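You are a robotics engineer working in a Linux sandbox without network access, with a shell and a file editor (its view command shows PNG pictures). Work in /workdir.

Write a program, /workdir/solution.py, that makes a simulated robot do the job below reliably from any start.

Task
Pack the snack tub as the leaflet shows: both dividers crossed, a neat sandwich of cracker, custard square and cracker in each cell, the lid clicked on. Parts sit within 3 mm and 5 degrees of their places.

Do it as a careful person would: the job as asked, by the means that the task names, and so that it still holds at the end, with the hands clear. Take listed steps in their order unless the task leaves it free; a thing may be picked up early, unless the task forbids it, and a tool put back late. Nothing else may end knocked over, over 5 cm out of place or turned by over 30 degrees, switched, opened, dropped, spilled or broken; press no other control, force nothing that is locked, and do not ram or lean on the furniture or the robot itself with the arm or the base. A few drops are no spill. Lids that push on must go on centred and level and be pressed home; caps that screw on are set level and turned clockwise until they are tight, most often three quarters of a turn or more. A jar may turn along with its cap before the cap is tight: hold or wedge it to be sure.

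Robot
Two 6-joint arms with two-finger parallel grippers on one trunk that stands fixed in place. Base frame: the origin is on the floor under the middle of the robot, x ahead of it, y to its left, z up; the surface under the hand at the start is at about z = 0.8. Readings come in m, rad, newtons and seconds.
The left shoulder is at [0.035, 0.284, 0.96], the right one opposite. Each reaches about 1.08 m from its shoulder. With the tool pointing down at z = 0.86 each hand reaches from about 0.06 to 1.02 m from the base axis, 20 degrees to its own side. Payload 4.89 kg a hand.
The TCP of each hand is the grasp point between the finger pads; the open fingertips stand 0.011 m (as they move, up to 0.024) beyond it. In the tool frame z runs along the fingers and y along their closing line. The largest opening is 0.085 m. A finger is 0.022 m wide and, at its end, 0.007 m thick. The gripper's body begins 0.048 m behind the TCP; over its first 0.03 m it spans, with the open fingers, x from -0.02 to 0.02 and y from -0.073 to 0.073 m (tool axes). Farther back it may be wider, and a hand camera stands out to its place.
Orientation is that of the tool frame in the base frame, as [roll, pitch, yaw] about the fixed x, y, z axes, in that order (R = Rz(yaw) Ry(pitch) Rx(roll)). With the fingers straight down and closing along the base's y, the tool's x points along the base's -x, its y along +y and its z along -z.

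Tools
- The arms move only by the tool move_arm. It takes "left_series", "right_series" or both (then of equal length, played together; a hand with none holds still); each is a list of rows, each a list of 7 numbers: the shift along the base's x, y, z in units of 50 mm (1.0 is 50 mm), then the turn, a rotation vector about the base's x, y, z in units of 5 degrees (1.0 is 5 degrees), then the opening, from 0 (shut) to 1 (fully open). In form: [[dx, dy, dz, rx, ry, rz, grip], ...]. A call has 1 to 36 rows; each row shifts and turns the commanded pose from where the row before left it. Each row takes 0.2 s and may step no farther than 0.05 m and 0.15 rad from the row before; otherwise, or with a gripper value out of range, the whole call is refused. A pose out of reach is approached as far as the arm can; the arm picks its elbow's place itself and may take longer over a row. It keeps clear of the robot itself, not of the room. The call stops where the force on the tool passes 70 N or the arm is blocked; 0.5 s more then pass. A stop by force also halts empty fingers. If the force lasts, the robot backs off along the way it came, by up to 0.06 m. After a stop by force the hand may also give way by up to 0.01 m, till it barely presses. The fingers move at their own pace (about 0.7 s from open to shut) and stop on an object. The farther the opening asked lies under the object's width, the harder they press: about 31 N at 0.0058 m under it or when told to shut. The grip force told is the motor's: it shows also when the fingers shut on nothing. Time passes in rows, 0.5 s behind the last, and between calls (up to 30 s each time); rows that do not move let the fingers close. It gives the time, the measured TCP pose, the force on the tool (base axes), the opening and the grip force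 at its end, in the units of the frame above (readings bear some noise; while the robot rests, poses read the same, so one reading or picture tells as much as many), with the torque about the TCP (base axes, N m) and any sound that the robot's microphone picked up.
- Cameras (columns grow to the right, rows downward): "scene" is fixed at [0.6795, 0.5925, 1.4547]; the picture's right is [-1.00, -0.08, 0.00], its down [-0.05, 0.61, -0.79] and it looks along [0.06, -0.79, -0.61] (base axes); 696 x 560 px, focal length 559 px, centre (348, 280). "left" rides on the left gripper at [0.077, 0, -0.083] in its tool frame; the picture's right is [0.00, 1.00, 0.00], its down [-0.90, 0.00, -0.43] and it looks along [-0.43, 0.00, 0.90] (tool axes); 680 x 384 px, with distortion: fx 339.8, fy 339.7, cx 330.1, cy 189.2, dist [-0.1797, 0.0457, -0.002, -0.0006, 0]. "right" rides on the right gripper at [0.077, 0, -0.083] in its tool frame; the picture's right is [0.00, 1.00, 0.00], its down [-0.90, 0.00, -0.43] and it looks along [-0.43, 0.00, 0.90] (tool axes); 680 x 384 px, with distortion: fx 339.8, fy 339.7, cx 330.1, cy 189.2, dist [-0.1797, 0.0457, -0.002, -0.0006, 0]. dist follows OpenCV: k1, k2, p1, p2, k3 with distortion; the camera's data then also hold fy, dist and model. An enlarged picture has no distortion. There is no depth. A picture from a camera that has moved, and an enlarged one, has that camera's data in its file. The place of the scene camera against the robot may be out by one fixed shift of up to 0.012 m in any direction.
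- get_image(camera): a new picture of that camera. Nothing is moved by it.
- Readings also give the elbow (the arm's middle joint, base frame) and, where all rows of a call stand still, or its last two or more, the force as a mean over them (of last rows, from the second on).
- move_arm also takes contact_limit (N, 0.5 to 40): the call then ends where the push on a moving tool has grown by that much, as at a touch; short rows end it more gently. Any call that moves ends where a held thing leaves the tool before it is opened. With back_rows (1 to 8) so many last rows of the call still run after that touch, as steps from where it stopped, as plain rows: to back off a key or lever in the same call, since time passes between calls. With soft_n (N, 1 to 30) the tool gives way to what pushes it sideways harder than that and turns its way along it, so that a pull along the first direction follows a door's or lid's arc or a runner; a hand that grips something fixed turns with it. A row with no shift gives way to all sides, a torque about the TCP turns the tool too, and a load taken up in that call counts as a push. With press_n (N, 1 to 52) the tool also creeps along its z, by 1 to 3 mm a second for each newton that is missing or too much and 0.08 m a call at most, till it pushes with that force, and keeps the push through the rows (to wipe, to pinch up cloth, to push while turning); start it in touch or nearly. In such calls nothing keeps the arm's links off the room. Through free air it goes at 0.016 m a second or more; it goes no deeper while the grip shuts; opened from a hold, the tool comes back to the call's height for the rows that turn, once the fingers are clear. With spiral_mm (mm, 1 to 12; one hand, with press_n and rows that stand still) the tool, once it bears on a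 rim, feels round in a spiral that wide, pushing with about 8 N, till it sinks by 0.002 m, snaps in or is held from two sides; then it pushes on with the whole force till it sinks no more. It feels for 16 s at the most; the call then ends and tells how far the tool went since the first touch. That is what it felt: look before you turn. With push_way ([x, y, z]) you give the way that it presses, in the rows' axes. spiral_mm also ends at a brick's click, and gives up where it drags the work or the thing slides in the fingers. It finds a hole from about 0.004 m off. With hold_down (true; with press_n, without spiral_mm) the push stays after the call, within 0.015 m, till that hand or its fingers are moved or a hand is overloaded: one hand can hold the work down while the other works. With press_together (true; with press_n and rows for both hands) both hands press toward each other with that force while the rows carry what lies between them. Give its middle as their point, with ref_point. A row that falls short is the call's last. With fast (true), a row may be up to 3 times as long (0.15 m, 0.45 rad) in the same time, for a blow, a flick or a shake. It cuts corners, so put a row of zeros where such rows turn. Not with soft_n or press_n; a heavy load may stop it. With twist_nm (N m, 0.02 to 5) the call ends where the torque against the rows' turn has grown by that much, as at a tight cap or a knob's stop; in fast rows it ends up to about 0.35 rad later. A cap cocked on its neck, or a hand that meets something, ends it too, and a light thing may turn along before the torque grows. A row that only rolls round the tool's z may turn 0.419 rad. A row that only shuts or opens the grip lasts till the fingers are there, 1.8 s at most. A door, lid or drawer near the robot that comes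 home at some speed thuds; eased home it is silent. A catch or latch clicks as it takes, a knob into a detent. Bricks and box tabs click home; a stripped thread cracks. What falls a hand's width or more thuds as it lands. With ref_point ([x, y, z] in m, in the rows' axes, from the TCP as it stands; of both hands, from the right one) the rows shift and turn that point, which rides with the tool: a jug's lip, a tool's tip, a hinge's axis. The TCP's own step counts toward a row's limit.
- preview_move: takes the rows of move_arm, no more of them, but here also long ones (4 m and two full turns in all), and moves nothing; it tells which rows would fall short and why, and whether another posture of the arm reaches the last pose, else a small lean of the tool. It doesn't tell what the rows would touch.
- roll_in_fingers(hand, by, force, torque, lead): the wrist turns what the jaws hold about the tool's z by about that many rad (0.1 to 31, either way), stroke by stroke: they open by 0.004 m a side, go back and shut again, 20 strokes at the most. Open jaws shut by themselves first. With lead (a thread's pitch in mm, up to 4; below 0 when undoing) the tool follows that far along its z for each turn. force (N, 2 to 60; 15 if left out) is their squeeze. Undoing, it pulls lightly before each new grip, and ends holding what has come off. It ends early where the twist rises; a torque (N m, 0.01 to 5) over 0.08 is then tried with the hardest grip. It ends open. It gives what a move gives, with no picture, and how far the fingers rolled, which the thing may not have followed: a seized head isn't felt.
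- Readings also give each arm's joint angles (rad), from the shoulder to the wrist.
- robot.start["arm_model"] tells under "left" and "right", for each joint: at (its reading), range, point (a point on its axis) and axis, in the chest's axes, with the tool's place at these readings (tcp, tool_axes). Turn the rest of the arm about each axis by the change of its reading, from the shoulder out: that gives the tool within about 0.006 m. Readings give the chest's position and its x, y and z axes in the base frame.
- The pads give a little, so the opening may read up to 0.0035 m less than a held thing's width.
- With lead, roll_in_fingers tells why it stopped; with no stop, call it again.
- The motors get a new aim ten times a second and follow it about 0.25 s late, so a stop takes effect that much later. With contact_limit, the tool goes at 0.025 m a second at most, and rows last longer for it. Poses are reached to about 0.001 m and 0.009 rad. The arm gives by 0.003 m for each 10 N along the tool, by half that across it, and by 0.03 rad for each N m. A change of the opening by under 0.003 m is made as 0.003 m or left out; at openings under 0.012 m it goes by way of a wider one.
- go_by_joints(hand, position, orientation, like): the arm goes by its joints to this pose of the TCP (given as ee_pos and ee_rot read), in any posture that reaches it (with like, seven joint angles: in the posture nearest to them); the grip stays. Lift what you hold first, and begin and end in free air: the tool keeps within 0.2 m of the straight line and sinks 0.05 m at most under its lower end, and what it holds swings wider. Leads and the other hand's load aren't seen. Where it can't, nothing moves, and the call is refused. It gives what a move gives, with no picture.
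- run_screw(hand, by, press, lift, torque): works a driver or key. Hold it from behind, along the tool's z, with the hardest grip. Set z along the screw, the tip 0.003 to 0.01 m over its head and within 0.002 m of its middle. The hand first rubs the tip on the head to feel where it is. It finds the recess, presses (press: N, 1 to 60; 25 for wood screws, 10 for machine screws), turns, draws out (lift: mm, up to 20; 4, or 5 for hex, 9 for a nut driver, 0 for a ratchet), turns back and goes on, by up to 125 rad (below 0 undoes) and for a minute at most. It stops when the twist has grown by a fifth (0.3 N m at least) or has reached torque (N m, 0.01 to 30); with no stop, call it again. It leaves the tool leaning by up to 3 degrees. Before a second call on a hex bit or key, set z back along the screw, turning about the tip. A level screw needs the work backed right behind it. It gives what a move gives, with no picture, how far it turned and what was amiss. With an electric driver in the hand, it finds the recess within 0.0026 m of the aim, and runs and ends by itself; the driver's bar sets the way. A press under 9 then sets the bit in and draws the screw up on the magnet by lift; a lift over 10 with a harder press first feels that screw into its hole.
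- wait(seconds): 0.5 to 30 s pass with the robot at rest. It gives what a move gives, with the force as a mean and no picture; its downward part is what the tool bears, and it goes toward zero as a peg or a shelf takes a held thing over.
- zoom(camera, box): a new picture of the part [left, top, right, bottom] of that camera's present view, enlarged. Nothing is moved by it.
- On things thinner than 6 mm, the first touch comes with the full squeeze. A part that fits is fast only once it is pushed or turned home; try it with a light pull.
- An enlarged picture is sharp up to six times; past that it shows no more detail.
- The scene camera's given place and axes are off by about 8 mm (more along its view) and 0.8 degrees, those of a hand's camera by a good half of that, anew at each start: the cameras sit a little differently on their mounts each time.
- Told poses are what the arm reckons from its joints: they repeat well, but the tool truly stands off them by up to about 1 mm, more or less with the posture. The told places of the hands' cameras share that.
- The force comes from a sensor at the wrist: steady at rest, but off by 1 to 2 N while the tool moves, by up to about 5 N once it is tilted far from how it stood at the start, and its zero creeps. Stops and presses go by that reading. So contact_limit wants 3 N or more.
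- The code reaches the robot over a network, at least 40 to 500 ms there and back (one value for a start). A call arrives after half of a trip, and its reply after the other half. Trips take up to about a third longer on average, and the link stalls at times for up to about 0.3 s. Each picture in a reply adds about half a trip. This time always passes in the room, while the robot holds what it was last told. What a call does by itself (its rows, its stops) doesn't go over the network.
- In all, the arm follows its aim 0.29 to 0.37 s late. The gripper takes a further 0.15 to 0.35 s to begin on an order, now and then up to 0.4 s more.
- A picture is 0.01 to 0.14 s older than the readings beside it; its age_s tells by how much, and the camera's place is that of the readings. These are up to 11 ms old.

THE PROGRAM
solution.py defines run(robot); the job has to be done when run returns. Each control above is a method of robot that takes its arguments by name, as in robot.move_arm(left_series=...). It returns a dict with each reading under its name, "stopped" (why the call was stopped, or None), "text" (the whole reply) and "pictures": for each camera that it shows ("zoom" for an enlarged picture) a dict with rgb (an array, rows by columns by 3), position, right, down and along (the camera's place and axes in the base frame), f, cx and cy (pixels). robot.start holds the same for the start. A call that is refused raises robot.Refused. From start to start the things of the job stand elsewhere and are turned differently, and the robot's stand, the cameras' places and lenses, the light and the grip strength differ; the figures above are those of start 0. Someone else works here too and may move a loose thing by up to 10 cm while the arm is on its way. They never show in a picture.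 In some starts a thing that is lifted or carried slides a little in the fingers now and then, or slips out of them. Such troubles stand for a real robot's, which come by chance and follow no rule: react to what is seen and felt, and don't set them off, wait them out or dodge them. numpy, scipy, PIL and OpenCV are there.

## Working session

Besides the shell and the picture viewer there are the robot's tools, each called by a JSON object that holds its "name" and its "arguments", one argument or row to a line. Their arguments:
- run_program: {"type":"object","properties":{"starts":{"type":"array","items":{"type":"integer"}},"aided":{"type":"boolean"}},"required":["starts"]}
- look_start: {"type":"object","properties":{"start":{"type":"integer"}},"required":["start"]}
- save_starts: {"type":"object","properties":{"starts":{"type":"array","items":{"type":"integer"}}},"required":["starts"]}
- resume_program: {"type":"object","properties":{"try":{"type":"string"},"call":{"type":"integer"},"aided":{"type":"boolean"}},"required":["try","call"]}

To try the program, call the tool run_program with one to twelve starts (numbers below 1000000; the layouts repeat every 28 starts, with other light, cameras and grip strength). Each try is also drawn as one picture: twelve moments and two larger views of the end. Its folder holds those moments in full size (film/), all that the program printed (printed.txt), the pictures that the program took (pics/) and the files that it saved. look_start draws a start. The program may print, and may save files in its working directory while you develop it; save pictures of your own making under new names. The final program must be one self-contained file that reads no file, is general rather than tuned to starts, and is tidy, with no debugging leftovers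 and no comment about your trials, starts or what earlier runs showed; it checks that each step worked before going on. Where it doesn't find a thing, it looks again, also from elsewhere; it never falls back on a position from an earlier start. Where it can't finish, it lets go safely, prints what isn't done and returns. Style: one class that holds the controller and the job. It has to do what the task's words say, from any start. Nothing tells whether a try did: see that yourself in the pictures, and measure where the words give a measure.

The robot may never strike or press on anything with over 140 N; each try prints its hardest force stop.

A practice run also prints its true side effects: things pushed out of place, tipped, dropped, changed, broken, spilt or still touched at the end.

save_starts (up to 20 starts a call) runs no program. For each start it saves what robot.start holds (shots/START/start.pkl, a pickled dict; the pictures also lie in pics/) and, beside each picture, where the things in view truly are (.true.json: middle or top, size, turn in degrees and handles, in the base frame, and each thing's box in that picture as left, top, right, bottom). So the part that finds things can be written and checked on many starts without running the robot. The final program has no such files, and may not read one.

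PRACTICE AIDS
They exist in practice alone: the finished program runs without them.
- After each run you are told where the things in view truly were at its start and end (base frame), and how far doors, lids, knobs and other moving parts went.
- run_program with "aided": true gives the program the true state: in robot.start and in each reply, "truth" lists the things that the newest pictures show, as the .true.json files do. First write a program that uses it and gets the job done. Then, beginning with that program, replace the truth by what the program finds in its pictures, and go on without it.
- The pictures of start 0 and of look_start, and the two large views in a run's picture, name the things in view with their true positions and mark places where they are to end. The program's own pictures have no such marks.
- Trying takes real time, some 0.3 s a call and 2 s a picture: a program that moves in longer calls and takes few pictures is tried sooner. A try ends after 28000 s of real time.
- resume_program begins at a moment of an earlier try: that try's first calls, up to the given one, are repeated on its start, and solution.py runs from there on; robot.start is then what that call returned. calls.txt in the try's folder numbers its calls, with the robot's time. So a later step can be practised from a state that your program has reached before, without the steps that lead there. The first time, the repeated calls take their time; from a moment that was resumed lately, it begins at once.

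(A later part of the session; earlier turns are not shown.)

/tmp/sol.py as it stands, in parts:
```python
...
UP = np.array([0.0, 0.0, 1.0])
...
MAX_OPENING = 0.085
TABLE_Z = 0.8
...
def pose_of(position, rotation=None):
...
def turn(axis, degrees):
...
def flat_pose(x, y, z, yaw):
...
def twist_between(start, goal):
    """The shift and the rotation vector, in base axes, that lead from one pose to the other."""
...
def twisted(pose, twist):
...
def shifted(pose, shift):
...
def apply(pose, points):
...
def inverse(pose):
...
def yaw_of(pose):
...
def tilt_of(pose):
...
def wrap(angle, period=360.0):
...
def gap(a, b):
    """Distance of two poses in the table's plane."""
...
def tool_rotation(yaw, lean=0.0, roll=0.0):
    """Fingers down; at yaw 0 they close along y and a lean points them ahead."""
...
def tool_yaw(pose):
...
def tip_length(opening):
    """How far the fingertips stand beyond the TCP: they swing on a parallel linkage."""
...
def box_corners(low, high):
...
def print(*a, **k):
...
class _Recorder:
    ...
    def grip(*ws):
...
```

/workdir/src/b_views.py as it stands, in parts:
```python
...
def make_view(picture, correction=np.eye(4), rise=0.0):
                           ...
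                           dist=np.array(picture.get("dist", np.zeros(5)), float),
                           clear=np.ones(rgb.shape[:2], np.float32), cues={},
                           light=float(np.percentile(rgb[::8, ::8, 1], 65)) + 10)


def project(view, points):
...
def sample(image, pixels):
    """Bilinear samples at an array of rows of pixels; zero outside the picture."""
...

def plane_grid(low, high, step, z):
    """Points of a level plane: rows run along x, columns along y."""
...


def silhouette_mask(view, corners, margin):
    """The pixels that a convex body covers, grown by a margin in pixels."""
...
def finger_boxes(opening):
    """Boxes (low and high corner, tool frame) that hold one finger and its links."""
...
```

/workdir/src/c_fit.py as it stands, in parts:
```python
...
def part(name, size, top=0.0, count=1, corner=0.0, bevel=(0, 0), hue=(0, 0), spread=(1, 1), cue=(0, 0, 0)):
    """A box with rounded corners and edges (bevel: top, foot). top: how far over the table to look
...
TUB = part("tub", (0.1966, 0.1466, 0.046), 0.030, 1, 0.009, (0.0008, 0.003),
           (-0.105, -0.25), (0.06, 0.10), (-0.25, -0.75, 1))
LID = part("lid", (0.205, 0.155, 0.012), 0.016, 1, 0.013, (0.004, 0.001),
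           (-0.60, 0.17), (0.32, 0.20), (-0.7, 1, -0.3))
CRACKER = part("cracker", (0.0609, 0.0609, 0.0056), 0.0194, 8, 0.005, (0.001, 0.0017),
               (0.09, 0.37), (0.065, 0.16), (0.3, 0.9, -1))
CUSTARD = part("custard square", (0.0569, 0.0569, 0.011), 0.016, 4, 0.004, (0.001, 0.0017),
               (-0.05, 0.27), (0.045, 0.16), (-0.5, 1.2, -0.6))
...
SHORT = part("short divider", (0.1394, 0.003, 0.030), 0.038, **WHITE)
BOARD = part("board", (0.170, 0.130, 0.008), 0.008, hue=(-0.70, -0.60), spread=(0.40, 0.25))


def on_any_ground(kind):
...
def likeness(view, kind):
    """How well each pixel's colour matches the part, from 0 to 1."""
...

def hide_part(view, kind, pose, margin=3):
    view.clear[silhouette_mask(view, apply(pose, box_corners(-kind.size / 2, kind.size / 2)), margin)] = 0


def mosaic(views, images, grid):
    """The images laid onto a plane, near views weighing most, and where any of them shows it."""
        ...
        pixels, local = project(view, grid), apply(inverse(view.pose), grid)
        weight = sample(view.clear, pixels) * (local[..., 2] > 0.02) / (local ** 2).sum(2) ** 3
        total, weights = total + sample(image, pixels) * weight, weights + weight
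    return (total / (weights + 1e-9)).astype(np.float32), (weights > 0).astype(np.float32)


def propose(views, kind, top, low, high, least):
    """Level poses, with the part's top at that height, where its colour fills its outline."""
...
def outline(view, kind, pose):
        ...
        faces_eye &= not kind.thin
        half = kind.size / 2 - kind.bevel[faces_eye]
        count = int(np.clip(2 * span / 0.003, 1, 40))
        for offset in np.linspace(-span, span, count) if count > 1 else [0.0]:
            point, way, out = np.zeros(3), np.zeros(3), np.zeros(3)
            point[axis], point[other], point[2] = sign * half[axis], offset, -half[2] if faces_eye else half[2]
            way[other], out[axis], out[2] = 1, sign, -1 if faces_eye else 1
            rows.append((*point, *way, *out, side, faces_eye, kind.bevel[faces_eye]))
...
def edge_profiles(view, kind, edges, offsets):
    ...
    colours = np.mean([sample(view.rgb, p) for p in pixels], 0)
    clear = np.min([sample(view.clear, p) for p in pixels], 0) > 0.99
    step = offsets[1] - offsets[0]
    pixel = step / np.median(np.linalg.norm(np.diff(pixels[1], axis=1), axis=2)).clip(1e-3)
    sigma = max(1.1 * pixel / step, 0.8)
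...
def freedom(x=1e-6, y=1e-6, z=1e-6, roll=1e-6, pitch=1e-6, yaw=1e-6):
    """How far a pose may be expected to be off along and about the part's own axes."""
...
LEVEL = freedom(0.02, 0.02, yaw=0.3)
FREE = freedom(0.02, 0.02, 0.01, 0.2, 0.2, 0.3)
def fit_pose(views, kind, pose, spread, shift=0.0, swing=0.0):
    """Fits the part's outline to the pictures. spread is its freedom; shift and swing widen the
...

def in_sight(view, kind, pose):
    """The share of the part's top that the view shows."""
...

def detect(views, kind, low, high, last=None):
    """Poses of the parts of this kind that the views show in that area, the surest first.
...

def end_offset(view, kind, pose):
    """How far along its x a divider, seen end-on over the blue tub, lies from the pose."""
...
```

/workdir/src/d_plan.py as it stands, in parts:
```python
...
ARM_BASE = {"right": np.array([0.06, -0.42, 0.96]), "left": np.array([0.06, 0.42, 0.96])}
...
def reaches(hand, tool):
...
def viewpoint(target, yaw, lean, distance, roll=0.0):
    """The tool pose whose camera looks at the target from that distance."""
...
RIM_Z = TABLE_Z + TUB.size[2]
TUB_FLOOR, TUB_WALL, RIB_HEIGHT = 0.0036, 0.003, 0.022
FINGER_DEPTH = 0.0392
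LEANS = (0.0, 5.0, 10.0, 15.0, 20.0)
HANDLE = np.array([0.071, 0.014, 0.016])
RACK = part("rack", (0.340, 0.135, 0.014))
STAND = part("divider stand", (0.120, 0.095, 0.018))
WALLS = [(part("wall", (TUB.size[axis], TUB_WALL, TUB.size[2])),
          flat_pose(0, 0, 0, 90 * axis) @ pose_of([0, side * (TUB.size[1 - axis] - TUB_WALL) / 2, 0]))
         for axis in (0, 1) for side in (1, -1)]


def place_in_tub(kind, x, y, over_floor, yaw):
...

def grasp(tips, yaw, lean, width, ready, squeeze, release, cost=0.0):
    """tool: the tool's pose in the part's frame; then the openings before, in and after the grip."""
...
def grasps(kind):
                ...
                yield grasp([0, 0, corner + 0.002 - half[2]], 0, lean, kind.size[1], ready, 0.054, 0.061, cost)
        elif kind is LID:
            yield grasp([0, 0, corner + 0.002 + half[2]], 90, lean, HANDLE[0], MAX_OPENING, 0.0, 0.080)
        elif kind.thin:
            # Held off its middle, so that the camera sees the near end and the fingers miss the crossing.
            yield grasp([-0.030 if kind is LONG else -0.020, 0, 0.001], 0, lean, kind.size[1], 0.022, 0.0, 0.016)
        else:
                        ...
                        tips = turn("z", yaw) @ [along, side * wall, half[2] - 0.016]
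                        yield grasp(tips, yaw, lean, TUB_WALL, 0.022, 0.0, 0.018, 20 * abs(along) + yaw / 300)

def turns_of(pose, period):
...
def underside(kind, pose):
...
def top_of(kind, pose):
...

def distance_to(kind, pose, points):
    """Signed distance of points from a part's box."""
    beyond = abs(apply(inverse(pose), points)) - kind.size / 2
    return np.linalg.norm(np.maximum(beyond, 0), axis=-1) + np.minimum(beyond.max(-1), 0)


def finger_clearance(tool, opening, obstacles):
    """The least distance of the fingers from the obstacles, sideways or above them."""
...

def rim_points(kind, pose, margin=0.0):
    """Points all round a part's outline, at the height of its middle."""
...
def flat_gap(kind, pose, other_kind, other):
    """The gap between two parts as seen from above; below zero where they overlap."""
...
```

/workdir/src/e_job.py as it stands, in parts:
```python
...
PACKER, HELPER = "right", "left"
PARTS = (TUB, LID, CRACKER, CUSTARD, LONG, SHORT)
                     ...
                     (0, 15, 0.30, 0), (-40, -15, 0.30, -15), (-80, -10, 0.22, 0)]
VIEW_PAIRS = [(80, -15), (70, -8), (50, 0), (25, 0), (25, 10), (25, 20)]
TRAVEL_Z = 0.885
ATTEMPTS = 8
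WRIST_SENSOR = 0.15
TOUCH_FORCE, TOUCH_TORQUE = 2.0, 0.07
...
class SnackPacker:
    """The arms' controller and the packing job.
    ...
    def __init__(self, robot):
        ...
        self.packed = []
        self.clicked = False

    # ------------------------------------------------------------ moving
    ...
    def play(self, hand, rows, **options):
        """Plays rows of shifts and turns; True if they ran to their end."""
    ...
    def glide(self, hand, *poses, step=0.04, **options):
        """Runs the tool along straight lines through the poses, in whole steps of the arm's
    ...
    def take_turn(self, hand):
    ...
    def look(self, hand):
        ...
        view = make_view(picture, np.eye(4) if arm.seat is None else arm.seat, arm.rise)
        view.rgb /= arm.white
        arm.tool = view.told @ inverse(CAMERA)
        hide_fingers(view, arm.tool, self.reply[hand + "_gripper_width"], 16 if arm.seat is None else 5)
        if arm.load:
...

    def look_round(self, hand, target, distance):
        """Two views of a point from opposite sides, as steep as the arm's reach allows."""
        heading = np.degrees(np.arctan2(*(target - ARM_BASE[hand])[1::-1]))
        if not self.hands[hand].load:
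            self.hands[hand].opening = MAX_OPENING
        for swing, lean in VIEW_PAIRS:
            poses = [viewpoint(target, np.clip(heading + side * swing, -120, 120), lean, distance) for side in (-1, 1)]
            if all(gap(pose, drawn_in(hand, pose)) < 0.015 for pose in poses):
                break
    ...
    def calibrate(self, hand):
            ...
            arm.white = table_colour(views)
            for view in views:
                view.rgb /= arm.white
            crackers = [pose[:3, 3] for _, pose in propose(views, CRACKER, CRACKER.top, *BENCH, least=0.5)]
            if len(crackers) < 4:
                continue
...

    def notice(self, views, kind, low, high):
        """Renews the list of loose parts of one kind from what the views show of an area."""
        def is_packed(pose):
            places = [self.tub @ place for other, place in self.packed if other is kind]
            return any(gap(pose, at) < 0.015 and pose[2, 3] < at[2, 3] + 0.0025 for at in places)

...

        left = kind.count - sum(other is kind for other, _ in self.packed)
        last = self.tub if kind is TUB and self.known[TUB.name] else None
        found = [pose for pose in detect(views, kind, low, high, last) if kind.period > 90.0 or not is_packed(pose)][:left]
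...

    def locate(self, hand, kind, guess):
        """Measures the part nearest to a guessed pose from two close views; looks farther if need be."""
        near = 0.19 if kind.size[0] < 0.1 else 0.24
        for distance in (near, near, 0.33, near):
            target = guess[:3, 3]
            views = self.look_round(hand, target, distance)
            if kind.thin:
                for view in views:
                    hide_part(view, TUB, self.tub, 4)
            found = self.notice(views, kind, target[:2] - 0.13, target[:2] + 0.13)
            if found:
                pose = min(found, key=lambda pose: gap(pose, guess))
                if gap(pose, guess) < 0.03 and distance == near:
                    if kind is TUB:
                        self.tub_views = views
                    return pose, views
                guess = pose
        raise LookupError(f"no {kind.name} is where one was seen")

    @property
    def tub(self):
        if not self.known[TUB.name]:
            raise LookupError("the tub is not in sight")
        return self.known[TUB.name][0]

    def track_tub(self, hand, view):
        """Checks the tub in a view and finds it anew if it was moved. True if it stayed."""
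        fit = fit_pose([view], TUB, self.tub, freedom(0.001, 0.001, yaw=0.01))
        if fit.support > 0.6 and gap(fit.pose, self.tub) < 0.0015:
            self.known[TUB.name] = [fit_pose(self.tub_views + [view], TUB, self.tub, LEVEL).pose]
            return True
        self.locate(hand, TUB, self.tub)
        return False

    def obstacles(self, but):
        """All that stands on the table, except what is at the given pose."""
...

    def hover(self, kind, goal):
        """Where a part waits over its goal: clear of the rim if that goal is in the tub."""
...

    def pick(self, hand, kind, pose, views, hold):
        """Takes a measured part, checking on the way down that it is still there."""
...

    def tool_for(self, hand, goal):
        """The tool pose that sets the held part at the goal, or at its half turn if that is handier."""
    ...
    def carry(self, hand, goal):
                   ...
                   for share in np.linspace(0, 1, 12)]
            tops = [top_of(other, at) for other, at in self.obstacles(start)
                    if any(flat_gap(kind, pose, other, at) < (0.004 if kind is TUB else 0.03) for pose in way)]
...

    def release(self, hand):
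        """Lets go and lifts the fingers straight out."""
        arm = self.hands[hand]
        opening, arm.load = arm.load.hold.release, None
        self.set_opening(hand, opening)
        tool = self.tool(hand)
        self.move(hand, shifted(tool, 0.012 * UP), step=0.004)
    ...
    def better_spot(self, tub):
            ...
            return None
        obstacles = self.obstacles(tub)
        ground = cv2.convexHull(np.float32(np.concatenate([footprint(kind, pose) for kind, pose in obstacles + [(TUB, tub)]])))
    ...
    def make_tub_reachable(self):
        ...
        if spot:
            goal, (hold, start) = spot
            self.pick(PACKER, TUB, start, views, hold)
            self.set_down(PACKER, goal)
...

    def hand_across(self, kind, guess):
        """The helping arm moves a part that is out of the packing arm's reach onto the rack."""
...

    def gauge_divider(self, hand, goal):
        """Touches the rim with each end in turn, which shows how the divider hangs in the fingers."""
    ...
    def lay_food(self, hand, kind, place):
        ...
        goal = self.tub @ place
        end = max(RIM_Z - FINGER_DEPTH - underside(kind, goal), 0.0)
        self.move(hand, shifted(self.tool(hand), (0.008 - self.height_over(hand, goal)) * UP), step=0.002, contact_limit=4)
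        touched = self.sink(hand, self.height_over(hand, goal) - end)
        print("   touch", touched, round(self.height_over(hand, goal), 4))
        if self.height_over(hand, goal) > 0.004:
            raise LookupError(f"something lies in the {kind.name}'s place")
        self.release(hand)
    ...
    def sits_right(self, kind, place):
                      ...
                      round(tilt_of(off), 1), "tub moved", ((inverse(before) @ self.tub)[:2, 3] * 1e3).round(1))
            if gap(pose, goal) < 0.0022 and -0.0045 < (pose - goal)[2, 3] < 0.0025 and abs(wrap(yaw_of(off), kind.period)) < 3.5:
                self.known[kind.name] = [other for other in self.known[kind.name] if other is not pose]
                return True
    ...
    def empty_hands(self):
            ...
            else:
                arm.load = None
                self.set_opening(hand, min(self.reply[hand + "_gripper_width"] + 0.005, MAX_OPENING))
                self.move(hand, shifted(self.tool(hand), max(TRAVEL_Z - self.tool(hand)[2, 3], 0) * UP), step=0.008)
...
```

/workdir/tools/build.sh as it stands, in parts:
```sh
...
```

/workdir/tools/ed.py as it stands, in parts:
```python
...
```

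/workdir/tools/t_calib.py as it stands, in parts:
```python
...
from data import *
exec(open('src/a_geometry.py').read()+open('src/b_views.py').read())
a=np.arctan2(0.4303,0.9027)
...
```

```bash
cd /workdir/tools; cat > /tmp/e3.py <<'EOF'
from ed import *
f=F('b_views.py')
f.rep('clear=np.ones(rgb.shape[:2], np.float32), cues={},','clear=np.ones(rgb.shape[:2], np.float32), cues={}, screens=[],')
f.rep('''def plane_grid(''','''def is_behind(view, points, boxes):
    """Whether any of the boxes (kind and pose) stands between the camera and each point."""
    behind = np.zeros(points.shape[:-1], bool)
    for kind, pose in boxes:
        eye = apply(inverse(pose), view.pose[:3, 3])
        ways = apply(inverse(pose), points) - eye + 1e-12
        low, high = ((side * (kind.size / 2 + 0.0005) - eye) / ways for side in (-1, 1))
        enters, leaves = np.minimum(low, high).max(-1), np.maximum(low, high).min(-1)
        behind |= (enters < leaves) & (enters < 0.99) & (leaves > 0)
    return behind


def plane_grid(''').save()

f=F('c_fit.py')
f.rep('''hue=(-0.70, -0.60), spread=(0.40, 0.25))
''','''hue=(-0.70, -0.60), spread=(0.40, 0.25))
STAND = part("divider stand", (0.120, 0.095, 0.018), hue=(0.16, 0.23), spread=(0.08, 0.17))
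''')
f.rep('''(local ** 2).sum(2) ** 3
''','''(local ** 2).sum(2) ** 3
        weight *= ~is_behind(view, grid, view.screens)
''')
f.rep('''for p in pixels], 0) > 0.99
''','''for p in pixels], 0) > 0.99
    clear &= ~is_behind(view, spots, view.screens)
''')
f.rep('''        half = kind.size / 2 - kind.bevel[faces_eye]
''','''        half = kind.size / 2 - kind.bevel[faces_eye]
        level = np.sign(eye[2]) * (-1 if faces_eye else 1)
''').rep('''sign * half[axis], offset, -half[2] if faces_eye else half[2]''','sign * half[axis], offset, level * half[2]').rep('1, sign, -1 if faces_eye else 1','1, sign, level')
f.rep('''def in_sight(view''','''def fit_loose(views, kind, pose, shift=0.0, swing=0.0):
    """Fits a part that may lie aslant; one that is nearly level is taken to be level."""
    fit = fit_pose(views, kind, pose, FREE, shift, swing)
    if tilt_of(fit.pose) > 3.5:
        return fit
    return fit_pose(views, kind, flat_pose(*fit.pose[:3, 3], yaw_of(fit.pose)), freedom(0.02, 0.02, 0.01, yaw=0.3))


def in_sight(view''')
f.swap('''def detect(views''','''def end_offset(''','''def in_stand(views, pose):
    """Whether the stand's wood shows on either side of a divider."""
    grid = apply(pose, plane_grid((-0.045, -0.02), (0.045, 0.02), 0.002, -0.005))
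    return mosaic(views, [likeness(view, STAND) for view in views], grid)[0].mean() > 0.2


def detect(views, kind, low, high, last=None):
    """Poses of the parts of this kind that the views show in that area, the surest first.
    last: a pose where one was before."""
    proposals = propose(views, kind, kind.top, low, high, 0.1 if kind is TUB else 0.4)
    if kind is LID:
        proposals += propose(views, kind, TABLE_Z + 0.052, low, high, 0.4)
    found = []
    for score, pose in [(0.5, last)] * (last is not None) + proposals:
        showing = [view for view in views if in_sight(view, kind, pose) > 0.4] or views
        if kind.thin:
            fit = fit_pose(showing, kind, pose, LEVEL, 0.012, 2)
            sure = fit.support > 0.3 and in_stand(showing, fit.pose)
        elif kind is TUB:
            fit = fit_pose(showing, kind, pose, LEVEL, *((0.005, 2) if pose is last else (0.04, 8)))
            sure = fit.support > (0.48 if score > 0.55 else 0.58)
        else:
            rough = fit_pose(showing, kind, pose, FREE, 0.008, 6).pose if kind is LID else pose
            fit = fit_loose(showing, kind, rough, 0.004 * (kind is not LID), 5)
            sure = fit.support > 0.45
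        if sure and fit.seen > 0.25:
            found.append((fit.support + score, fit.pose))
    poses = []
    for _, pose in sorted(found, key=lambda item: -item[0]):
        if all(gap(pose, other) > 0.03 for other in poses):
            poses.append(pose)
    return poses


def colour_evidence(view, kind, grid, solids, others):
    """For points in space, how far the view speaks for (+) or against (-) the part being there.
    Other parts of its kind explain their own colour, and solids may hide it."""
    alike = likeness(view, kind).copy()
    for pose in others:
        explained = silhouette_mask(view, apply(pose, box_corners(-kind.size / 2, kind.size / 2)), 3)
        alike[explained] = np.minimum(alike[explained], 0.5)
    points = grid.reshape(len(grid), -1, 3)
    evidence = sample(cv2.GaussianBlur((alike - 0.4) * view.clear, (0, 0), 3), project(view, points))
    return np.where(is_behind(view, points, solids), np.maximum(evidence, 0), evidence).reshape(grid.shape[:-1])


def surface(kind):
    """Points spread over a part's six faces, with the outward area that each stands for."""
    counts = np.clip(np.round(kind.size / 0.009), 1, 10).astype(int)
    points, areas = [], []
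    for axis in range(3):
        for side in (1, -1):
            ticks = [[side / 2] if k == axis else (np.arange(count) + 0.5) / count - 0.5 for k, count in enumerate(counts)]
            face = np.stack(np.meshgrid(*ticks), -1).reshape(-1, 3) * kind.size
            points += list(face)
            areas += [side * np.eye(3)[axis] * kind.size.prod() / kind.size[axis] / len(face)] * len(face)
    return np.array(points), np.array(areas)


def search_fallen(views, kind, spot, solids, others):
    """Finds a part that lies at any slant near a spot: a swarm of poses climbs toward those whose
    silhouettes best cover its colour, and the outline fit picks among them. None if nothing shows."""
    step, reach = (0.0025, 0.11) if kind.size[0] < 0.1 else (0.004, 0.19)
    low = np.array([spot[0] - reach, spot[1] - reach, TABLE_Z - 0.01])
    shape = np.array([2 * reach, 2 * reach, 0.04 + 0.4 * reach]) // step
    grid = low + step * np.moveaxis(np.indices(shape.astype(int)), 0, -1)
    evidence = np.stack([colour_evidence(view, kind, grid, solids, others) for view in views], -1)
    sunk = np.any([distance_to(other, at, grid) < -0.002 for other, at in solids], 0)
    evidence[sunk] = -0.4
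    seeds = np.maximum(evidence.mean(-1), 0).ravel() ** 3
    if not seeds.any():
        return None
    points, areas = surface(kind)
    eyes = np.array([view.pose[:3, 3] for view in views])

    def merit(positions, rotations):
        axes = rotations.as_matrix().transpose(0, 2, 1)
        cells = np.clip(np.round((positions[:, None] + points @ axes - low) / step), 0, shape - 1).astype(int)
        sights = eyes - positions[:, None]
        sights /= np.linalg.norm(sights, axis=2, keepdims=True) ** 3
        return (evidence[tuple(cells.T)].swapaxes(0, 1) * np.maximum(areas @ axes @ sights.transpose(0, 2, 1), 0)).sum((1, 2))

    random = np.random.default_rng(0)
    positions = grid.reshape(-1, 3)[random.choice(len(seeds), 4000, p=seeds / seeds.sum())]
    rotations = Rotation.from_euler("zxz", random.random((4000, 3)) ** [1, 2, 1] * [360, 90, 360], degrees=True)
    best = np.argsort(-merit(positions, rotations))[:60]
    for spread in np.geomspace(0.007, 0.0007, 24):
        parents = np.repeat(best, 20)
        jumps = random.normal(0, spread, (len(parents), 6)) * (np.arange(len(parents)) % 20 > 0)[:, None]
        positions = positions[parents] + jumps[:, :3]
        rotations = Rotation.from_rotvec(jumps[:, 3:] * 2 / kind.size[0]) * rotations[parents]
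        merits = merit(positions, rotations)
        best = merits.reshape(-1, 20).argmax(1) + np.arange(0, len(parents), 20)
        best = best[np.argsort(-merits[best])][:max(len(best) - 3, 8)]
    fits = []
    for position, axes in zip(positions[best], rotations[best].as_matrix()):
        pose = pose_of(position, axes if axes[2, 2] > 0 else axes @ turn("x", 180))
        fits.append(fit_loose(views, kind, fit_pose(views, kind, pose, FREE).pose))
    fits = [fit for fit in fits if fit.seen > 0.2 and all(np.linalg.norm((fit.pose - at)[:3, 3]) > 0.004 for at in others)]
    return max(fits, key=lambda fit: fit.strength, default=None)


''')
f.rep('''def hide_part(''','''def distance_to(kind, pose, points):
    """Signed distance of points from a part's box."""
    beyond = abs(apply(inverse(pose), points)) - kind.size / 2
    return np.linalg.norm(np.maximum(beyond, 0), axis=-1) + np.minimum(beyond.max(-1), 0)


def hide_part(''').save()

f=F('d_plan.py')
f.swap('def distance_to(','def rim_points(','''def hand_points(opening):
    """Points all through the fingers, the gripper's body and its camera, in the tool's frame."""
    points = np.concatenate([np.stack(np.meshgrid(*np.linspace(low, high, 6).T), -1).reshape(-1, 3)
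                             for low, high in finger_boxes(opening) + HAND_BOXES])
    return np.concatenate([points, points * [1, -1, 1]])


def clearance(points, solids):
    return min([0.02] + [distance_to(kind, pose, points).min() for kind, pose in solids])


''')
f.rep('''STAND = part("divider stand", (0.120, 0.095, 0.018))
''','''SLAT = part("slat", (0.038, RACK.size[1], RACK.size[2]))
SLAT_PLACES = (-0.135, -0.045, 0.045, 0.135)
TABLE = part("table", (4.0, 4.0, 0.1)), pose_of([0, 0, TABLE_Z - 0.05])
HAND_BOXES = [((-0.020, 0, -0.078), (0.020, 0.073, -0.048)), ((-0.045, 0, -0.250), (0.045, 0.060, -0.078)),
              ((0.030, 0, -0.120), (0.100, 0.025, -0.068))]
''')
f.rep('''         for axis in (0, 1) for side in (1, -1)]
''','''         for axis in (0, 1) for side in (1, -1)]
WALLS += [(part("floor", (*TUB.size[:2], TUB_FLOOR)), pose_of([0, 0, (TUB_FLOOR - TUB.size[2]) / 2]))]
''')
f.rep('FINGER_DEPTH = 0.0392','FINGER_DEPTH = 0.0384')
f.swap('def grasp(tips','        elif kind is LID:','''def grasp(tips, yaw, lean, width, ready, squeezes, release, cost=0.0):
    """tool: the tool's pose in the part's frame; then the openings before, in and after the grip."""
    tool = pose_of(tips, tool_rotation(yaw, lean)) @ pose_of([0, 0, -tip_length(width)])
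    return SimpleNamespace(tool=tool, width=width, ready=ready, squeezes=squeezes, release=release,
                           cost=cost + abs(lean) / 10)


def grasps(kind, rough=False):
    """The ways to hold a part; its symmetric turns come on top. Rough ones only serve to move it aside."""
    half = kind.size / 2
    for lean in LEANS + ROUGH_LEANS * rough:
        corner = 0.011 * np.sin(np.radians(abs(lean)))
        if kind is CRACKER or kind is CUSTARD:
            width = kind.size[1]
            squeezes = (0.0575,) if kind is CRACKER else np.arange(0.0554, 0.051, -0.0005)
            heights = [(0.0003 + corner / 2, 0.0), (0.0008 + corner, 0.6)] if kind is CRACKER else [(0.002 + corner, 0.0)]
            for height, dear in heights + [(half[2] - corner, 1.0), (2 * half[2] - 0.0035, 3.0)] * rough:
                for along in (0.0,) + (0.01, -0.01, 0.02, -0.02) * rough:
                    for room, cost in ((0.0085, 0.0), (0.0045, 0.5)):
                        yield grasp([along, 0, height - half[2]], 0, lean, width, width + room, squeezes,
                                    width + 0.003, cost + dear + 100 * abs(along))
''')
f.rep("MAX_OPENING, 0.0, 0.080)","MAX_OPENING, (0.0,), 0.080)").rep("0.022, 0.0, 0.016)","0.022, (0.0,), 0.016)").rep("0.022, 0.0, 0.018,","0.022, (0.0,), 0.018,")
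f.rep('''LEANS = (0.0, 5.0, 10.0, 15.0, 20.0)
''','''LEANS = (0.0, 5.0, 10.0, 15.0, 20.0)
ROUGH_LEANS = (30.0, -10.0, -20.0, -30.0, -40.0, -50.0, -60.0)
''')
f.save()

f=F('e_job.py')
f.rep('''        self.clicked = False
''','''        self.failed_grasps = []
        self.stray = None
        self.clicked = False
''')
f.rep('''        view.rgb /= arm.white
        arm.tool''','''        view.rgb /= arm.white
        view.screens = [(kind, tub @ place) for kind, place in self.packed[:2] for tub in self.known[TUB.name]]
        arm.tool''')
f.rep('''    def look_round(self, hand, target, distance):
        """Two views of a point from opposite sides, as steep as the arm's reach allows."""
        heading = np.degrees(np.arctan2(*(target - ARM_BASE[hand])[1::-1]))
''','''    def look_round(self, hand, target, distance, slanted=False):
        """Two views of a point from opposite sides, as steep as the arm's reach allows, or three slanted ones."""
        heading = np.degrees(np.arctan2(*(target - ARM_BASE[hand])[1::-1]))
''').rep('''        for swing, lean in VIEW_PAIRS:
            poses = [viewpoint(target, np.clip(heading + side * swing, -120, 120), lean, distance) for side in (-1, 1)]
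''','''        for swing, lean in SLANTED_VIEWS if slanted else STEEP_VIEWS:
            poses = [viewpoint(target, np.clip(heading + side * swing, -120, 120), lean, distance)
                     for side in (-1, 1) + (0,) * slanted]
''').rep('''VIEW_PAIRS = [(80, -15), (70, -8), (50, 0), (25, 0), (25, 10), (25, 20)]
''','''STEEP_VIEWS = [(80, -15), (70, -8), (50, 0), (25, 0), (25, 10), (25, 20)]
SLANTED_VIEWS = [(100, 10), (80, 10), (60, 10), (40, 15)]
''')
f.rep('''        left = kind.count - sum(other is kind for other, _ in self.packed)
        last =''','''        left = self.count_left(kind)
        last =''')
f.rep('''            places = [self.tub @ place for other, place in self.packed if other is kind]
            return any(gap(pose, at) < 0.015 and pose[2, 3] < at[2, 3] + 0.0025 for at in places)''','''            return any(gap(pose, at) < 0.015 and pose[2, 3] < at[2, 3] + 0.0025 for at in self.packed_poses(kind))''')
f.rep('''    def notice(self''','''    def packed_poses(self, kind):
        return [self.tub @ place for other, place in self.packed if other is kind]

    def count_left(self, kind):
        return kind.count - len(self.packed_poses(kind))

    def notice(self''')
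f.swap('''    def locate(self''','''    @property''','''    def locate(self, hand, kind, guess):
        """Measures the part nearest to a guessed pose from close views; looks farther if need be."""
        near = 0.19 if kind.size[0] < 0.1 else 0.24
        for distance in (near, near, 0.33, near):
            target = guess[:3, 3]
            views = self.look_round(hand, target, distance)
            if kind.thin:
                for view in views:
                    hide_part(view, TUB, self.tub, 4)
            found = self.notice(views, kind, target[:2] - 0.13, target[:2] + 0.13)
            pose = min(found, key=lambda pose: gap(pose, guess), default=None)
            there = pose is not None and gap(pose, guess) < 0.03
            if kind is not TUB and not kind.thin and not (there and fit_pose(views, kind, pose, freedom()).support > 0.85):
                views += self.look_round(hand, target, near + 0.05, slanted=True)
                fallen = self.find_fallen(views, kind, guess, pose if there else None)
                if fallen is not None:
                    return fallen, views
            if there and distance == near:
                if kind is TUB:
                    self.tub_views = views
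                return pose, views
            guess = guess if pose is None else pose
        raise LookupError(f"no {kind.name} is where one was seen")

    def find_fallen(self, views, kind, guess, doubtful):
        """The pose of a part that lies aslant near the guess, if it fits better than a doubtful one."""
        others = [pose for pose in self.known[kind.name] if pose is not doubtful and pose is not guess]
        fit = search_fallen(views, kind, guess[:3, 3], self.solids(kind, guess), others + self.packed_poses(kind))
        print("  fallen?", kind.name, fit and (fit.pose[:3, 3].round(4), round(tilt_of(fit.pose)), round(fit.support, 2)))
        if not fit or fit.support < (0.6 if doubtful is None else fit_loose(views, kind, doubtful).support):
            return None
        self.known[kind.name] = ([fit.pose] + others)[:self.count_left(kind)]
        return fit.pose

''')
f.swap('''    def obstacles(self''','''    def hover(''','''    def obstacles(self, kind, pose):
        """All that stands on the table, except the part at that pose."""
        loose = [(other, at) for other in PARTS for at in self.known[other.name] if other is not kind or gap(at, pose) > 0.01]
        return loose + list(self.fixtures.values())

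    def solids(self, kind, pose):
        """The table and the boxes that make up the obstacles near a part."""
        boxes = [(other, at) for other, at in self.obstacles(kind, pose) if other is not TUB and other is not RACK]
        boxes += [(other, self.tub @ place) for other, place in WALLS * (kind is not TUB) + self.packed]
        boxes += [(SLAT, rack @ pose_of([x, 0, 0])) for rack in self.fixture(RACK) for x in SLAT_PLACES]
        return [TABLE] + [(other, at) for other, at in boxes if gap(at, pose) < 0.15 + other.size[0] / 2 + kind.size[0] / 2]

    # ------------------------------------------------------------ handling

    def choose_grasp(self, hand, kind, pose, goal, rough=False):
        """The best grasp that reaches both the part and its goal, with the part's turn for it."""
        solids = self.solids(kind, pose)
        beside = [(other, at) for other, at in solids if top_of(other, at) > pose[2, 3] - kind.size[2] / 2 + 0.003]
        least, choice = np.inf, None
        for hold in sorted(grasps(kind, rough), key=lambda hold: hold.cost):
            if hold.cost > least:
                break
            points = hand_points(hold.ready)
            ends = [end @ hold.tool for end in turns_of(goal, 180) if reaches(hand, self.hover(kind, end) @ hold.tool)]
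            if not ends or rough and min(clearance(apply(end, points), self.solids(kind, goal)) for end in ends) < -0.001:
                continue
            for start in turns_of(pose, kind.period):
                tool = start @ hold.tool
                if not reaches(hand, shifted(tool, 0.012 * UP)) or tilt_of(tool) > STEEPEST_TOOL:
                    continue
                closing = hand_points(hold.width)
                if min(clearance(apply(tool, fingers), solids) for fingers in (points, closing)) < (-0.002 if rough else -0.0005):
                    continue
                cost = hold.cost + min(abs(tool_yaw(end) - tool_yaw(tool)) for end in ends) / 200
                cost += 600 * max(0.005 - clearance(apply(tool, points), beside), 0.0) + max(tilt_of(tool) - 20, 0) / 10
                cost += 2 * sum((abs(twist_between(tool, failed)) < [0.004] * 3 + [0.12] * 3).all() for failed in self.failed_grasps)
                if kind.thin:
                    cost += 0.6 * (tool[:2, 0] @ (self.tub - pose)[:2, 3] < 0)
                if cost < least:
                    least, choice = cost, (start, hold)
        return choice

''')
f.swap('''    def pick(self''','''    def tool_for(''','''    def grip(self, hand, kind, hold):
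        """Closes on a part. Soft food is closed on from near by, and no harder than it takes to hold it."""
        for squeeze in hold.squeezes:
            if kind is CUSTARD:
                self.set_opening(hand, squeeze + 0.0032)
            width = self.set_opening(hand, squeeze)
            if self.reply[hand + "_gripper_force"] > 1.4:
                break
        if abs(width - hold.width + 0.001) > 0.004 or not self.holds(hand):
            raise LookupError(f"the fingers closed to {width * 1000:.0f} mm on the {kind.name}")

    def pick(self, hand, kind, views, pose, hold):
        """Takes a measured part, checking on the way down that it is still there."""
        arm = self.hands[hand]
        arm.opening = hold.ready
        self.failed_grasps.append(pose @ hold.tool)
        self.stray = self.stray if kind is TUB else pose
        for height in (0.035, 0.006 + kind.size[2] / 2 if kind.period == 90.0 else 0.020):
            tool = pose @ hold.tool @ pose_of([0, 0, -height])
            if height > 0.03:
                self.travel(hand, tool, max(TRAVEL_Z, top_of(kind, pose) + 0.045))
            else:
                self.move(hand, tool, step=0.005, contact_limit=4)
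            view = self.look(hand)
            if fit_pose([view], kind, pose, freedom(0.003, 0.003, yaw=0.03)).support < 0.55:
                raise LookupError(f"the {kind.name} has moved")
            views = views + [view]
            pose = (fit_pose(views, kind, pose, LEVEL) if kind.thin or kind is TUB else fit_loose(views, kind, pose)).pose
        tool = pose @ hold.tool
        self.move(hand, tool @ pose_of([0, 0, -height]))
        if not self.glide(hand, tool, step=0.003, contact_limit=5) and (inverse(self.tool(hand)) @ tool)[2, 3] > 0.0035:
            raise LookupError(f"the fingers met something on their way to the {kind.name}")
        self.grip(hand, kind, hold)
        centred = inverse(hold.tool)
        centred[[0, 2], 3] = (inverse(self.tool(hand)) @ pose)[[0, 2], 3]
        arm.load = SimpleNamespace(kind=kind, pose=centred, hold=hold, origin=pose)
        if kind is not TUB:
            self.known[kind.name] = [other for other in self.known[kind.name] if gap(other, pose) > 0.02]
        self.move(hand, shifted(self.tool(hand), (0.006 if kind is TUB else 0.014) * UP), step=0.005)
        if not self.holds(hand):
            raise LookupError(f"the {kind.name} slipped out of the fingers")
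        self.failed_grasps.pop()
        self.look(hand)

''')
f.rep("self.obstacles(start)","self.obstacles(kind, start)").rep("self.obstacles(tub)","self.obstacles(TUB, tub)")
f.rep('''            goal, (hold, start) = spot
            self.pick(PACKER, TUB, start, views, hold)''','''            goal, choice = spot
            self.pick(PACKER, TUB, views, *choice)''')
f.rep('''        opening, arm.load = arm.load.hold.release, None
        self.set_opening(hand, opening)
''','''        self.let_go(hand, arm.load.hold.release)
''').rep('''    def release(self, hand):''','''    def let_go(self, hand, opening):
        """Opens the fingers, and notes where the part that they held was last."""
        arm = self.hands[hand]
        if arm.load and arm.load.kind is not TUB:
            x, y, z = (self.tool(hand) @ arm.load.pose)[:3, 3]
            self.stray = flat_pose(x, y, min(z, TABLE_Z + 0.02), 0)
        arm.load = None
        self.set_opening(hand, opening)

    def release(self, hand):''')
f.rep('''                arm.load = None
                self.set_opening(hand, min(''','''                self.let_go(hand, min(''')
f.swap('''    def hand_across(''','''    def gauge_divider(''','''    def move_to_rack(self, hand, kind, views, pose):
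        """Lays a part that can't go straight to its place on the rack, in the packing arm's reach.
        False if this hand has no way to."""
        others = [(other, at) for other, at in self.obstacles(kind, pose) if other is not RACK]
        height = (RACK.size[2] + kind.size[2]) / 2
        if kind is LID:
            spots = [flat_pose(along, 0, height, 0) for along in (0.0, -0.03, 0.03, -0.06, 0.06)]
        else:
            spots = [flat_pose(x, y, height, 90) for x in SLAT_PLACES[:3] for y in (0.035, -0.035)]
        goals = [max(turns_of(rack, 180), key=lambda at: at[1, 0]) @ spot for rack in self.fixture(RACK) for spot in spots]
        for goal in goals:
            if gap(goal, pose) > 0.01 and all(flat_gap(kind, goal, other, at) > 0.004 for other, at in others):
                choice = self.choose_grasp(hand, kind, pose, goal, rough=True)
                if choice:
                    self.pick(hand, kind, views, *choice)
                    self.set_down(hand, goal)
                    return True
        return False

    def next_guess(self, kind):
        """Where to look for the next part: the one nearest to the tub goes first."""
        known, stray, self.stray = self.known[kind.name], self.stray, None
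        if stray is not None and len(known) < self.count_left(kind) and all(gap(stray, pose) > 0.02 for pose in known):
            return stray
        guesses = known or [shifted(stand, 0.014 * UP) for stand in self.fixture(STAND) if kind.thin]
        if not guesses:
            raise LookupError(f"no {kind.name} is in sight")
        return min(guesses, key=lambda pose: flat_gap(kind, pose, TUB, self.tub))

    def fetch(self, kind, place):
        """Takes a part of this kind with a hand that can bring it to its place, and names that hand."""
        for _ in range(3):
            guess = self.next_guess(kind)
            able = [hand for hand in ARM_BASE if self.choose_grasp(hand, kind, guess, self.tub @ place)]
            nearest = sorted(ARM_BASE, key=lambda hand: np.linalg.norm(guess[:3, 3] - ARM_BASE[hand]) + 0.1 * (hand == HELPER))
            for hand in able + [hand for hand in nearest if hand not in able]:
                self.take_turn(hand)
                if hand == HELPER and hand in able:
                    self.locate(hand, TUB, self.tub)
                guess, views = self.locate(hand, kind, guess)
                choice = (hand == PACKER or hand in able) and self.choose_grasp(hand, kind, guess, self.tub @ place)
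                if choice:
                    self.pick(hand, kind, views, *choice)
                    return hand
                if not kind.thin and self.move_to_rack(hand, kind, views, guess):
                    break
            else:
                break
        raise LookupError(f"the fingers can't get at the {kind.name}")

''')
f.rep('''        end = max(RIM_Z - FINGER_DEPTH - underside(kind, goal), 0.0)
''','''        links = apply(self.tool_for(hand, goal), [[x, 0, tip_length(kind.size[1]) - FINGER_DEPTH] for x in (-0.01, 0.01)])
        end = max(RIM_Z - links[:, 2].min(), 0.0)
''').rep('''self.height_over(hand, goal) > 0.004:
            raise LookupError(f"something''','''self.height_over(hand, goal) > max(end + 0.002, 0.004):
            self.stray = goal
            raise LookupError(f"something''').rep("(0.008 - self.height_over(hand, goal)) * UP), step=0.002","(0.009 - self.height_over(hand, goal)) * UP), step=0.002")
f.rep('''            for view in views:
                for divider, at in self.packed[:2]:
                    hide_part(view, divider, tub @ at, 1)
''','')
f.rep('''            if gap(pose, goal) < 0.0022 and -0.0045 < (pose - goal)[2, 3] < 0.0025 and abs(wrap(yaw_of(off), kind.period)) < 3.5:
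''','''            if gap(pose, goal) < 0.0025 and -0.0045 < off[2, 3] < 0.0025 and max(abs(wrap(yaw_of(off), kind.period)), tilt_of(off)) < 4:
                self.stray = None
''')
f.rep('''ATTEMPTS = 8
''','''STEEPEST_TOOL = 45.0
ATTEMPTS = 8
''').save()
EOF
PYTHONPATH=. python3 /tmp/e3.py; cat > x_drop.py <<'EOF'
DROP=dict(kinds=('cracker','custard square'),chance=0.6,near=0.7)
def experiment(robot):
    """the whole job, with parts let fall on purpose somewhere along their way"""
    P=SnackPacker(robot); rng=np.random.default_rng(int(abs(robot.start['right_ee_pos'][0])*1e5)+DROP.get('seed',0)); play=P.play; S=SimpleNamespace(step=-1,left=None)
    carry=P.carry
    def staged(hand,goal):
        load=P.hands[hand].load
        if S.step!=len(P.packed) and load.kind.name in DROP['kinds'] and flat_gap(load.kind,goal,TUB,P.tub)<0:
            S.step=len(P.packed)
            if rng.random()<DROP['chance']:
                far=gap(P.tool(hand)@load.pose,goal); S.goal=goal
                S.left=rng.uniform(0.004,min(0.14,far)) if rng.random()<DROP['near'] else rng.uniform(0.004,far)
        try: carry(hand,goal)
        finally: S.left=None
    def dropping(hand,rows,**o):
        arm=P.hands[hand]
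        if S.left is not None and arm.load:
            at=arm.tool
            for k,row in enumerate(rows):
                at=twisted(at,row)
                if gap(at@arm.load.pose,S.goal)<S.left:
                    share=rng.random(); play(hand,list(rows[:k])+[row*share],**o); arm.opening=min(arm.load.hold.width+0.012,MAX_OPENING)
                    play(hand,[row*0.3]*2); play(hand,[np.zeros(6)]); S.left=None
                    print('DROP',len(P.packed),arm.load.kind.name,(apply(inverse(P.tub),(arm.tool@arm.load.pose)[:3,3])*1e3).round())
                    raise LookupError('staged')
        return play(hand,rows,**o)
    P.carry=staged; P.play=dropping
    P.run()
EOF
./build.sh dev /workdir/tools/x_drop.py; grep -n "self.pick(\|\.squeeze\b\|finger_clearance\|underside" ../src/*.py | cut -c1-140
```

```text
1676 solution.py
../src/d_plan.py:111:def underside(kind, pose):
../src/d_plan.py:116:    return 2 * pose[2, 3] - underside(kind, pose) + HANDLE[2] * (kind is LID)
../src/d_plan.py:121:    return shifted(pose, UP * max(RIM_Z + 0.005 - underside(kind, pose), 0.0))
../src/e_job.py:435:            height = max(tops + [TABLE_Z]) + margin + tool[2, 3] - underside(kind, start)
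../src/e_job.py:576:            self.pick(PACKER, TUB, views, *choice)
../src/e_job.py:597:                    self.pick(hand, kind, views, *choice)
../src/e_job.py:625:                    self.pick(hand, kind, views, *choice)
```

```bash
cd /workdir; ls; ls tools runs; wc -l src/*; cat tools/build.sh; cat tools/x_drop.py
```

```text
pics
runs
shots
solution.py
src
start0
tools
view
runs:
002_start1
004_start1
005_start1
006_start1
007_start0
007_start10
007_start11
007_start13
007_start15
007_start17
007_start19
007_start2
007_start22
007_start25
008_start0
009_start0
010_start0
011_start1
012_start1
013_start1
014_start1
015_start1
016_start1
017_start1
018_start0
018_start19
018_start2
019_start10
019_start13
019_start14
019_start22
019_start25
019_start3
019_start5
019_start8
020_start0
020_start10
020_start22
020_start3
021_start0
022_start10
022_start22
022_start3
023_start0
024_start0
025_start0
025_start10
025_start22
025_start3
026_start1
026_start3
026_start4
026_start6
026_start7
026_start9
027_start6

tools:
build.sh
collect.py
data.py
dbg.py
devtail.py
ed.py
ev.py
explore_base.py
fl.py
k.py
mont.py
recorder.py
slides.py
surveys.py
t_calib.py
t_col.py
t_det.py
t_det2.py
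t_end.py
t_fit.py
t_lay.py
t_like.py
t_mos.py
t_pick.py
t_plan.py
t_prop.py
t_shape.py
t_sur.py
t_x.py
t_z.py
truth.py
x_div.py
x_drop.py
x_gap.py
x_grip.py
x_lid.py
x_res.py
x_rib.py
x_small.py
   96 src/a_geometry.py
  141 src/b_views.py
  399 src/c_fit.py
  179 src/d_plan.py
  784 src/e_job.py
 1599 total
#!/bin/bash
# build.sh [final|dev] [experiment.py]
cd /workdir
cat src/[a-e]_*.py > /tmp/sol.py
[ "$1" != final ] && cat tools/devtail.py $2 >> /tmp/sol.py
python3 -c "exec(open('/tmp/sol.py').read())" && cp /tmp/sol.py solution.py && wc -l solution.py
DROP=dict(kinds=('cracker','custard square'),chance=0.6,near=0.7)
def experiment(robot):
    """the whole job, with parts let fall on purpose somewhere along their way"""
    P=SnackPacker(robot); rng=np.random.default_rng(int(abs(robot.start['right_ee_pos'][0])*1e5)+DROP.get('seed',0)); play=P.play; S=SimpleNamespace(step=-1,left=None)
    carry=P.carry
    def staged(hand,goal):
        load=P.hands[hand].load
        if S.step!=len(P.packed) and load.kind.name in DROP['kinds'] and flat_gap(load.kind,goal,TUB,P.tub)<0:
            S.step=len(P.packed)
            if rng.random()<DROP['chance']:
                far=gap(P.tool(hand)@load.pose,goal); S.goal=goal
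                S.left=rng.uniform(0.004,min(0.14,far)) if rng.random()<DROP['near'] else rng.uniform(0.004,far)
        try: carry(hand,goal)
        finally: S.left=None
    def dropping(hand,rows,**o):
        arm=P.hands[hand]
        if S.left is not None and arm.load:
            at=arm.tool
            for k,row in enumerate(rows):
                at=twisted(at,row)
                if gap(at@arm.load.pose,S.goal)<S.left:
                    share=rng.random(); play(hand,list(rows[:k])+[row*share],**o); arm.opening=min(arm.load.hold.width+0.012,MAX_OPENING)
                    play(hand,[row*0.3]*2); play(hand,[np.zeros(6)]); S.left=None
                    print('DROP',len(P.packed),arm.load.kind.name,(apply(inverse(P.tub),(arm.tool@arm.load.pose)[:3,3])*1e3).round())
                    raise LookupError('staged')
        return play(hand,rows,**o)
    P.carry=staged; P.play=dropping
    P.run()
```

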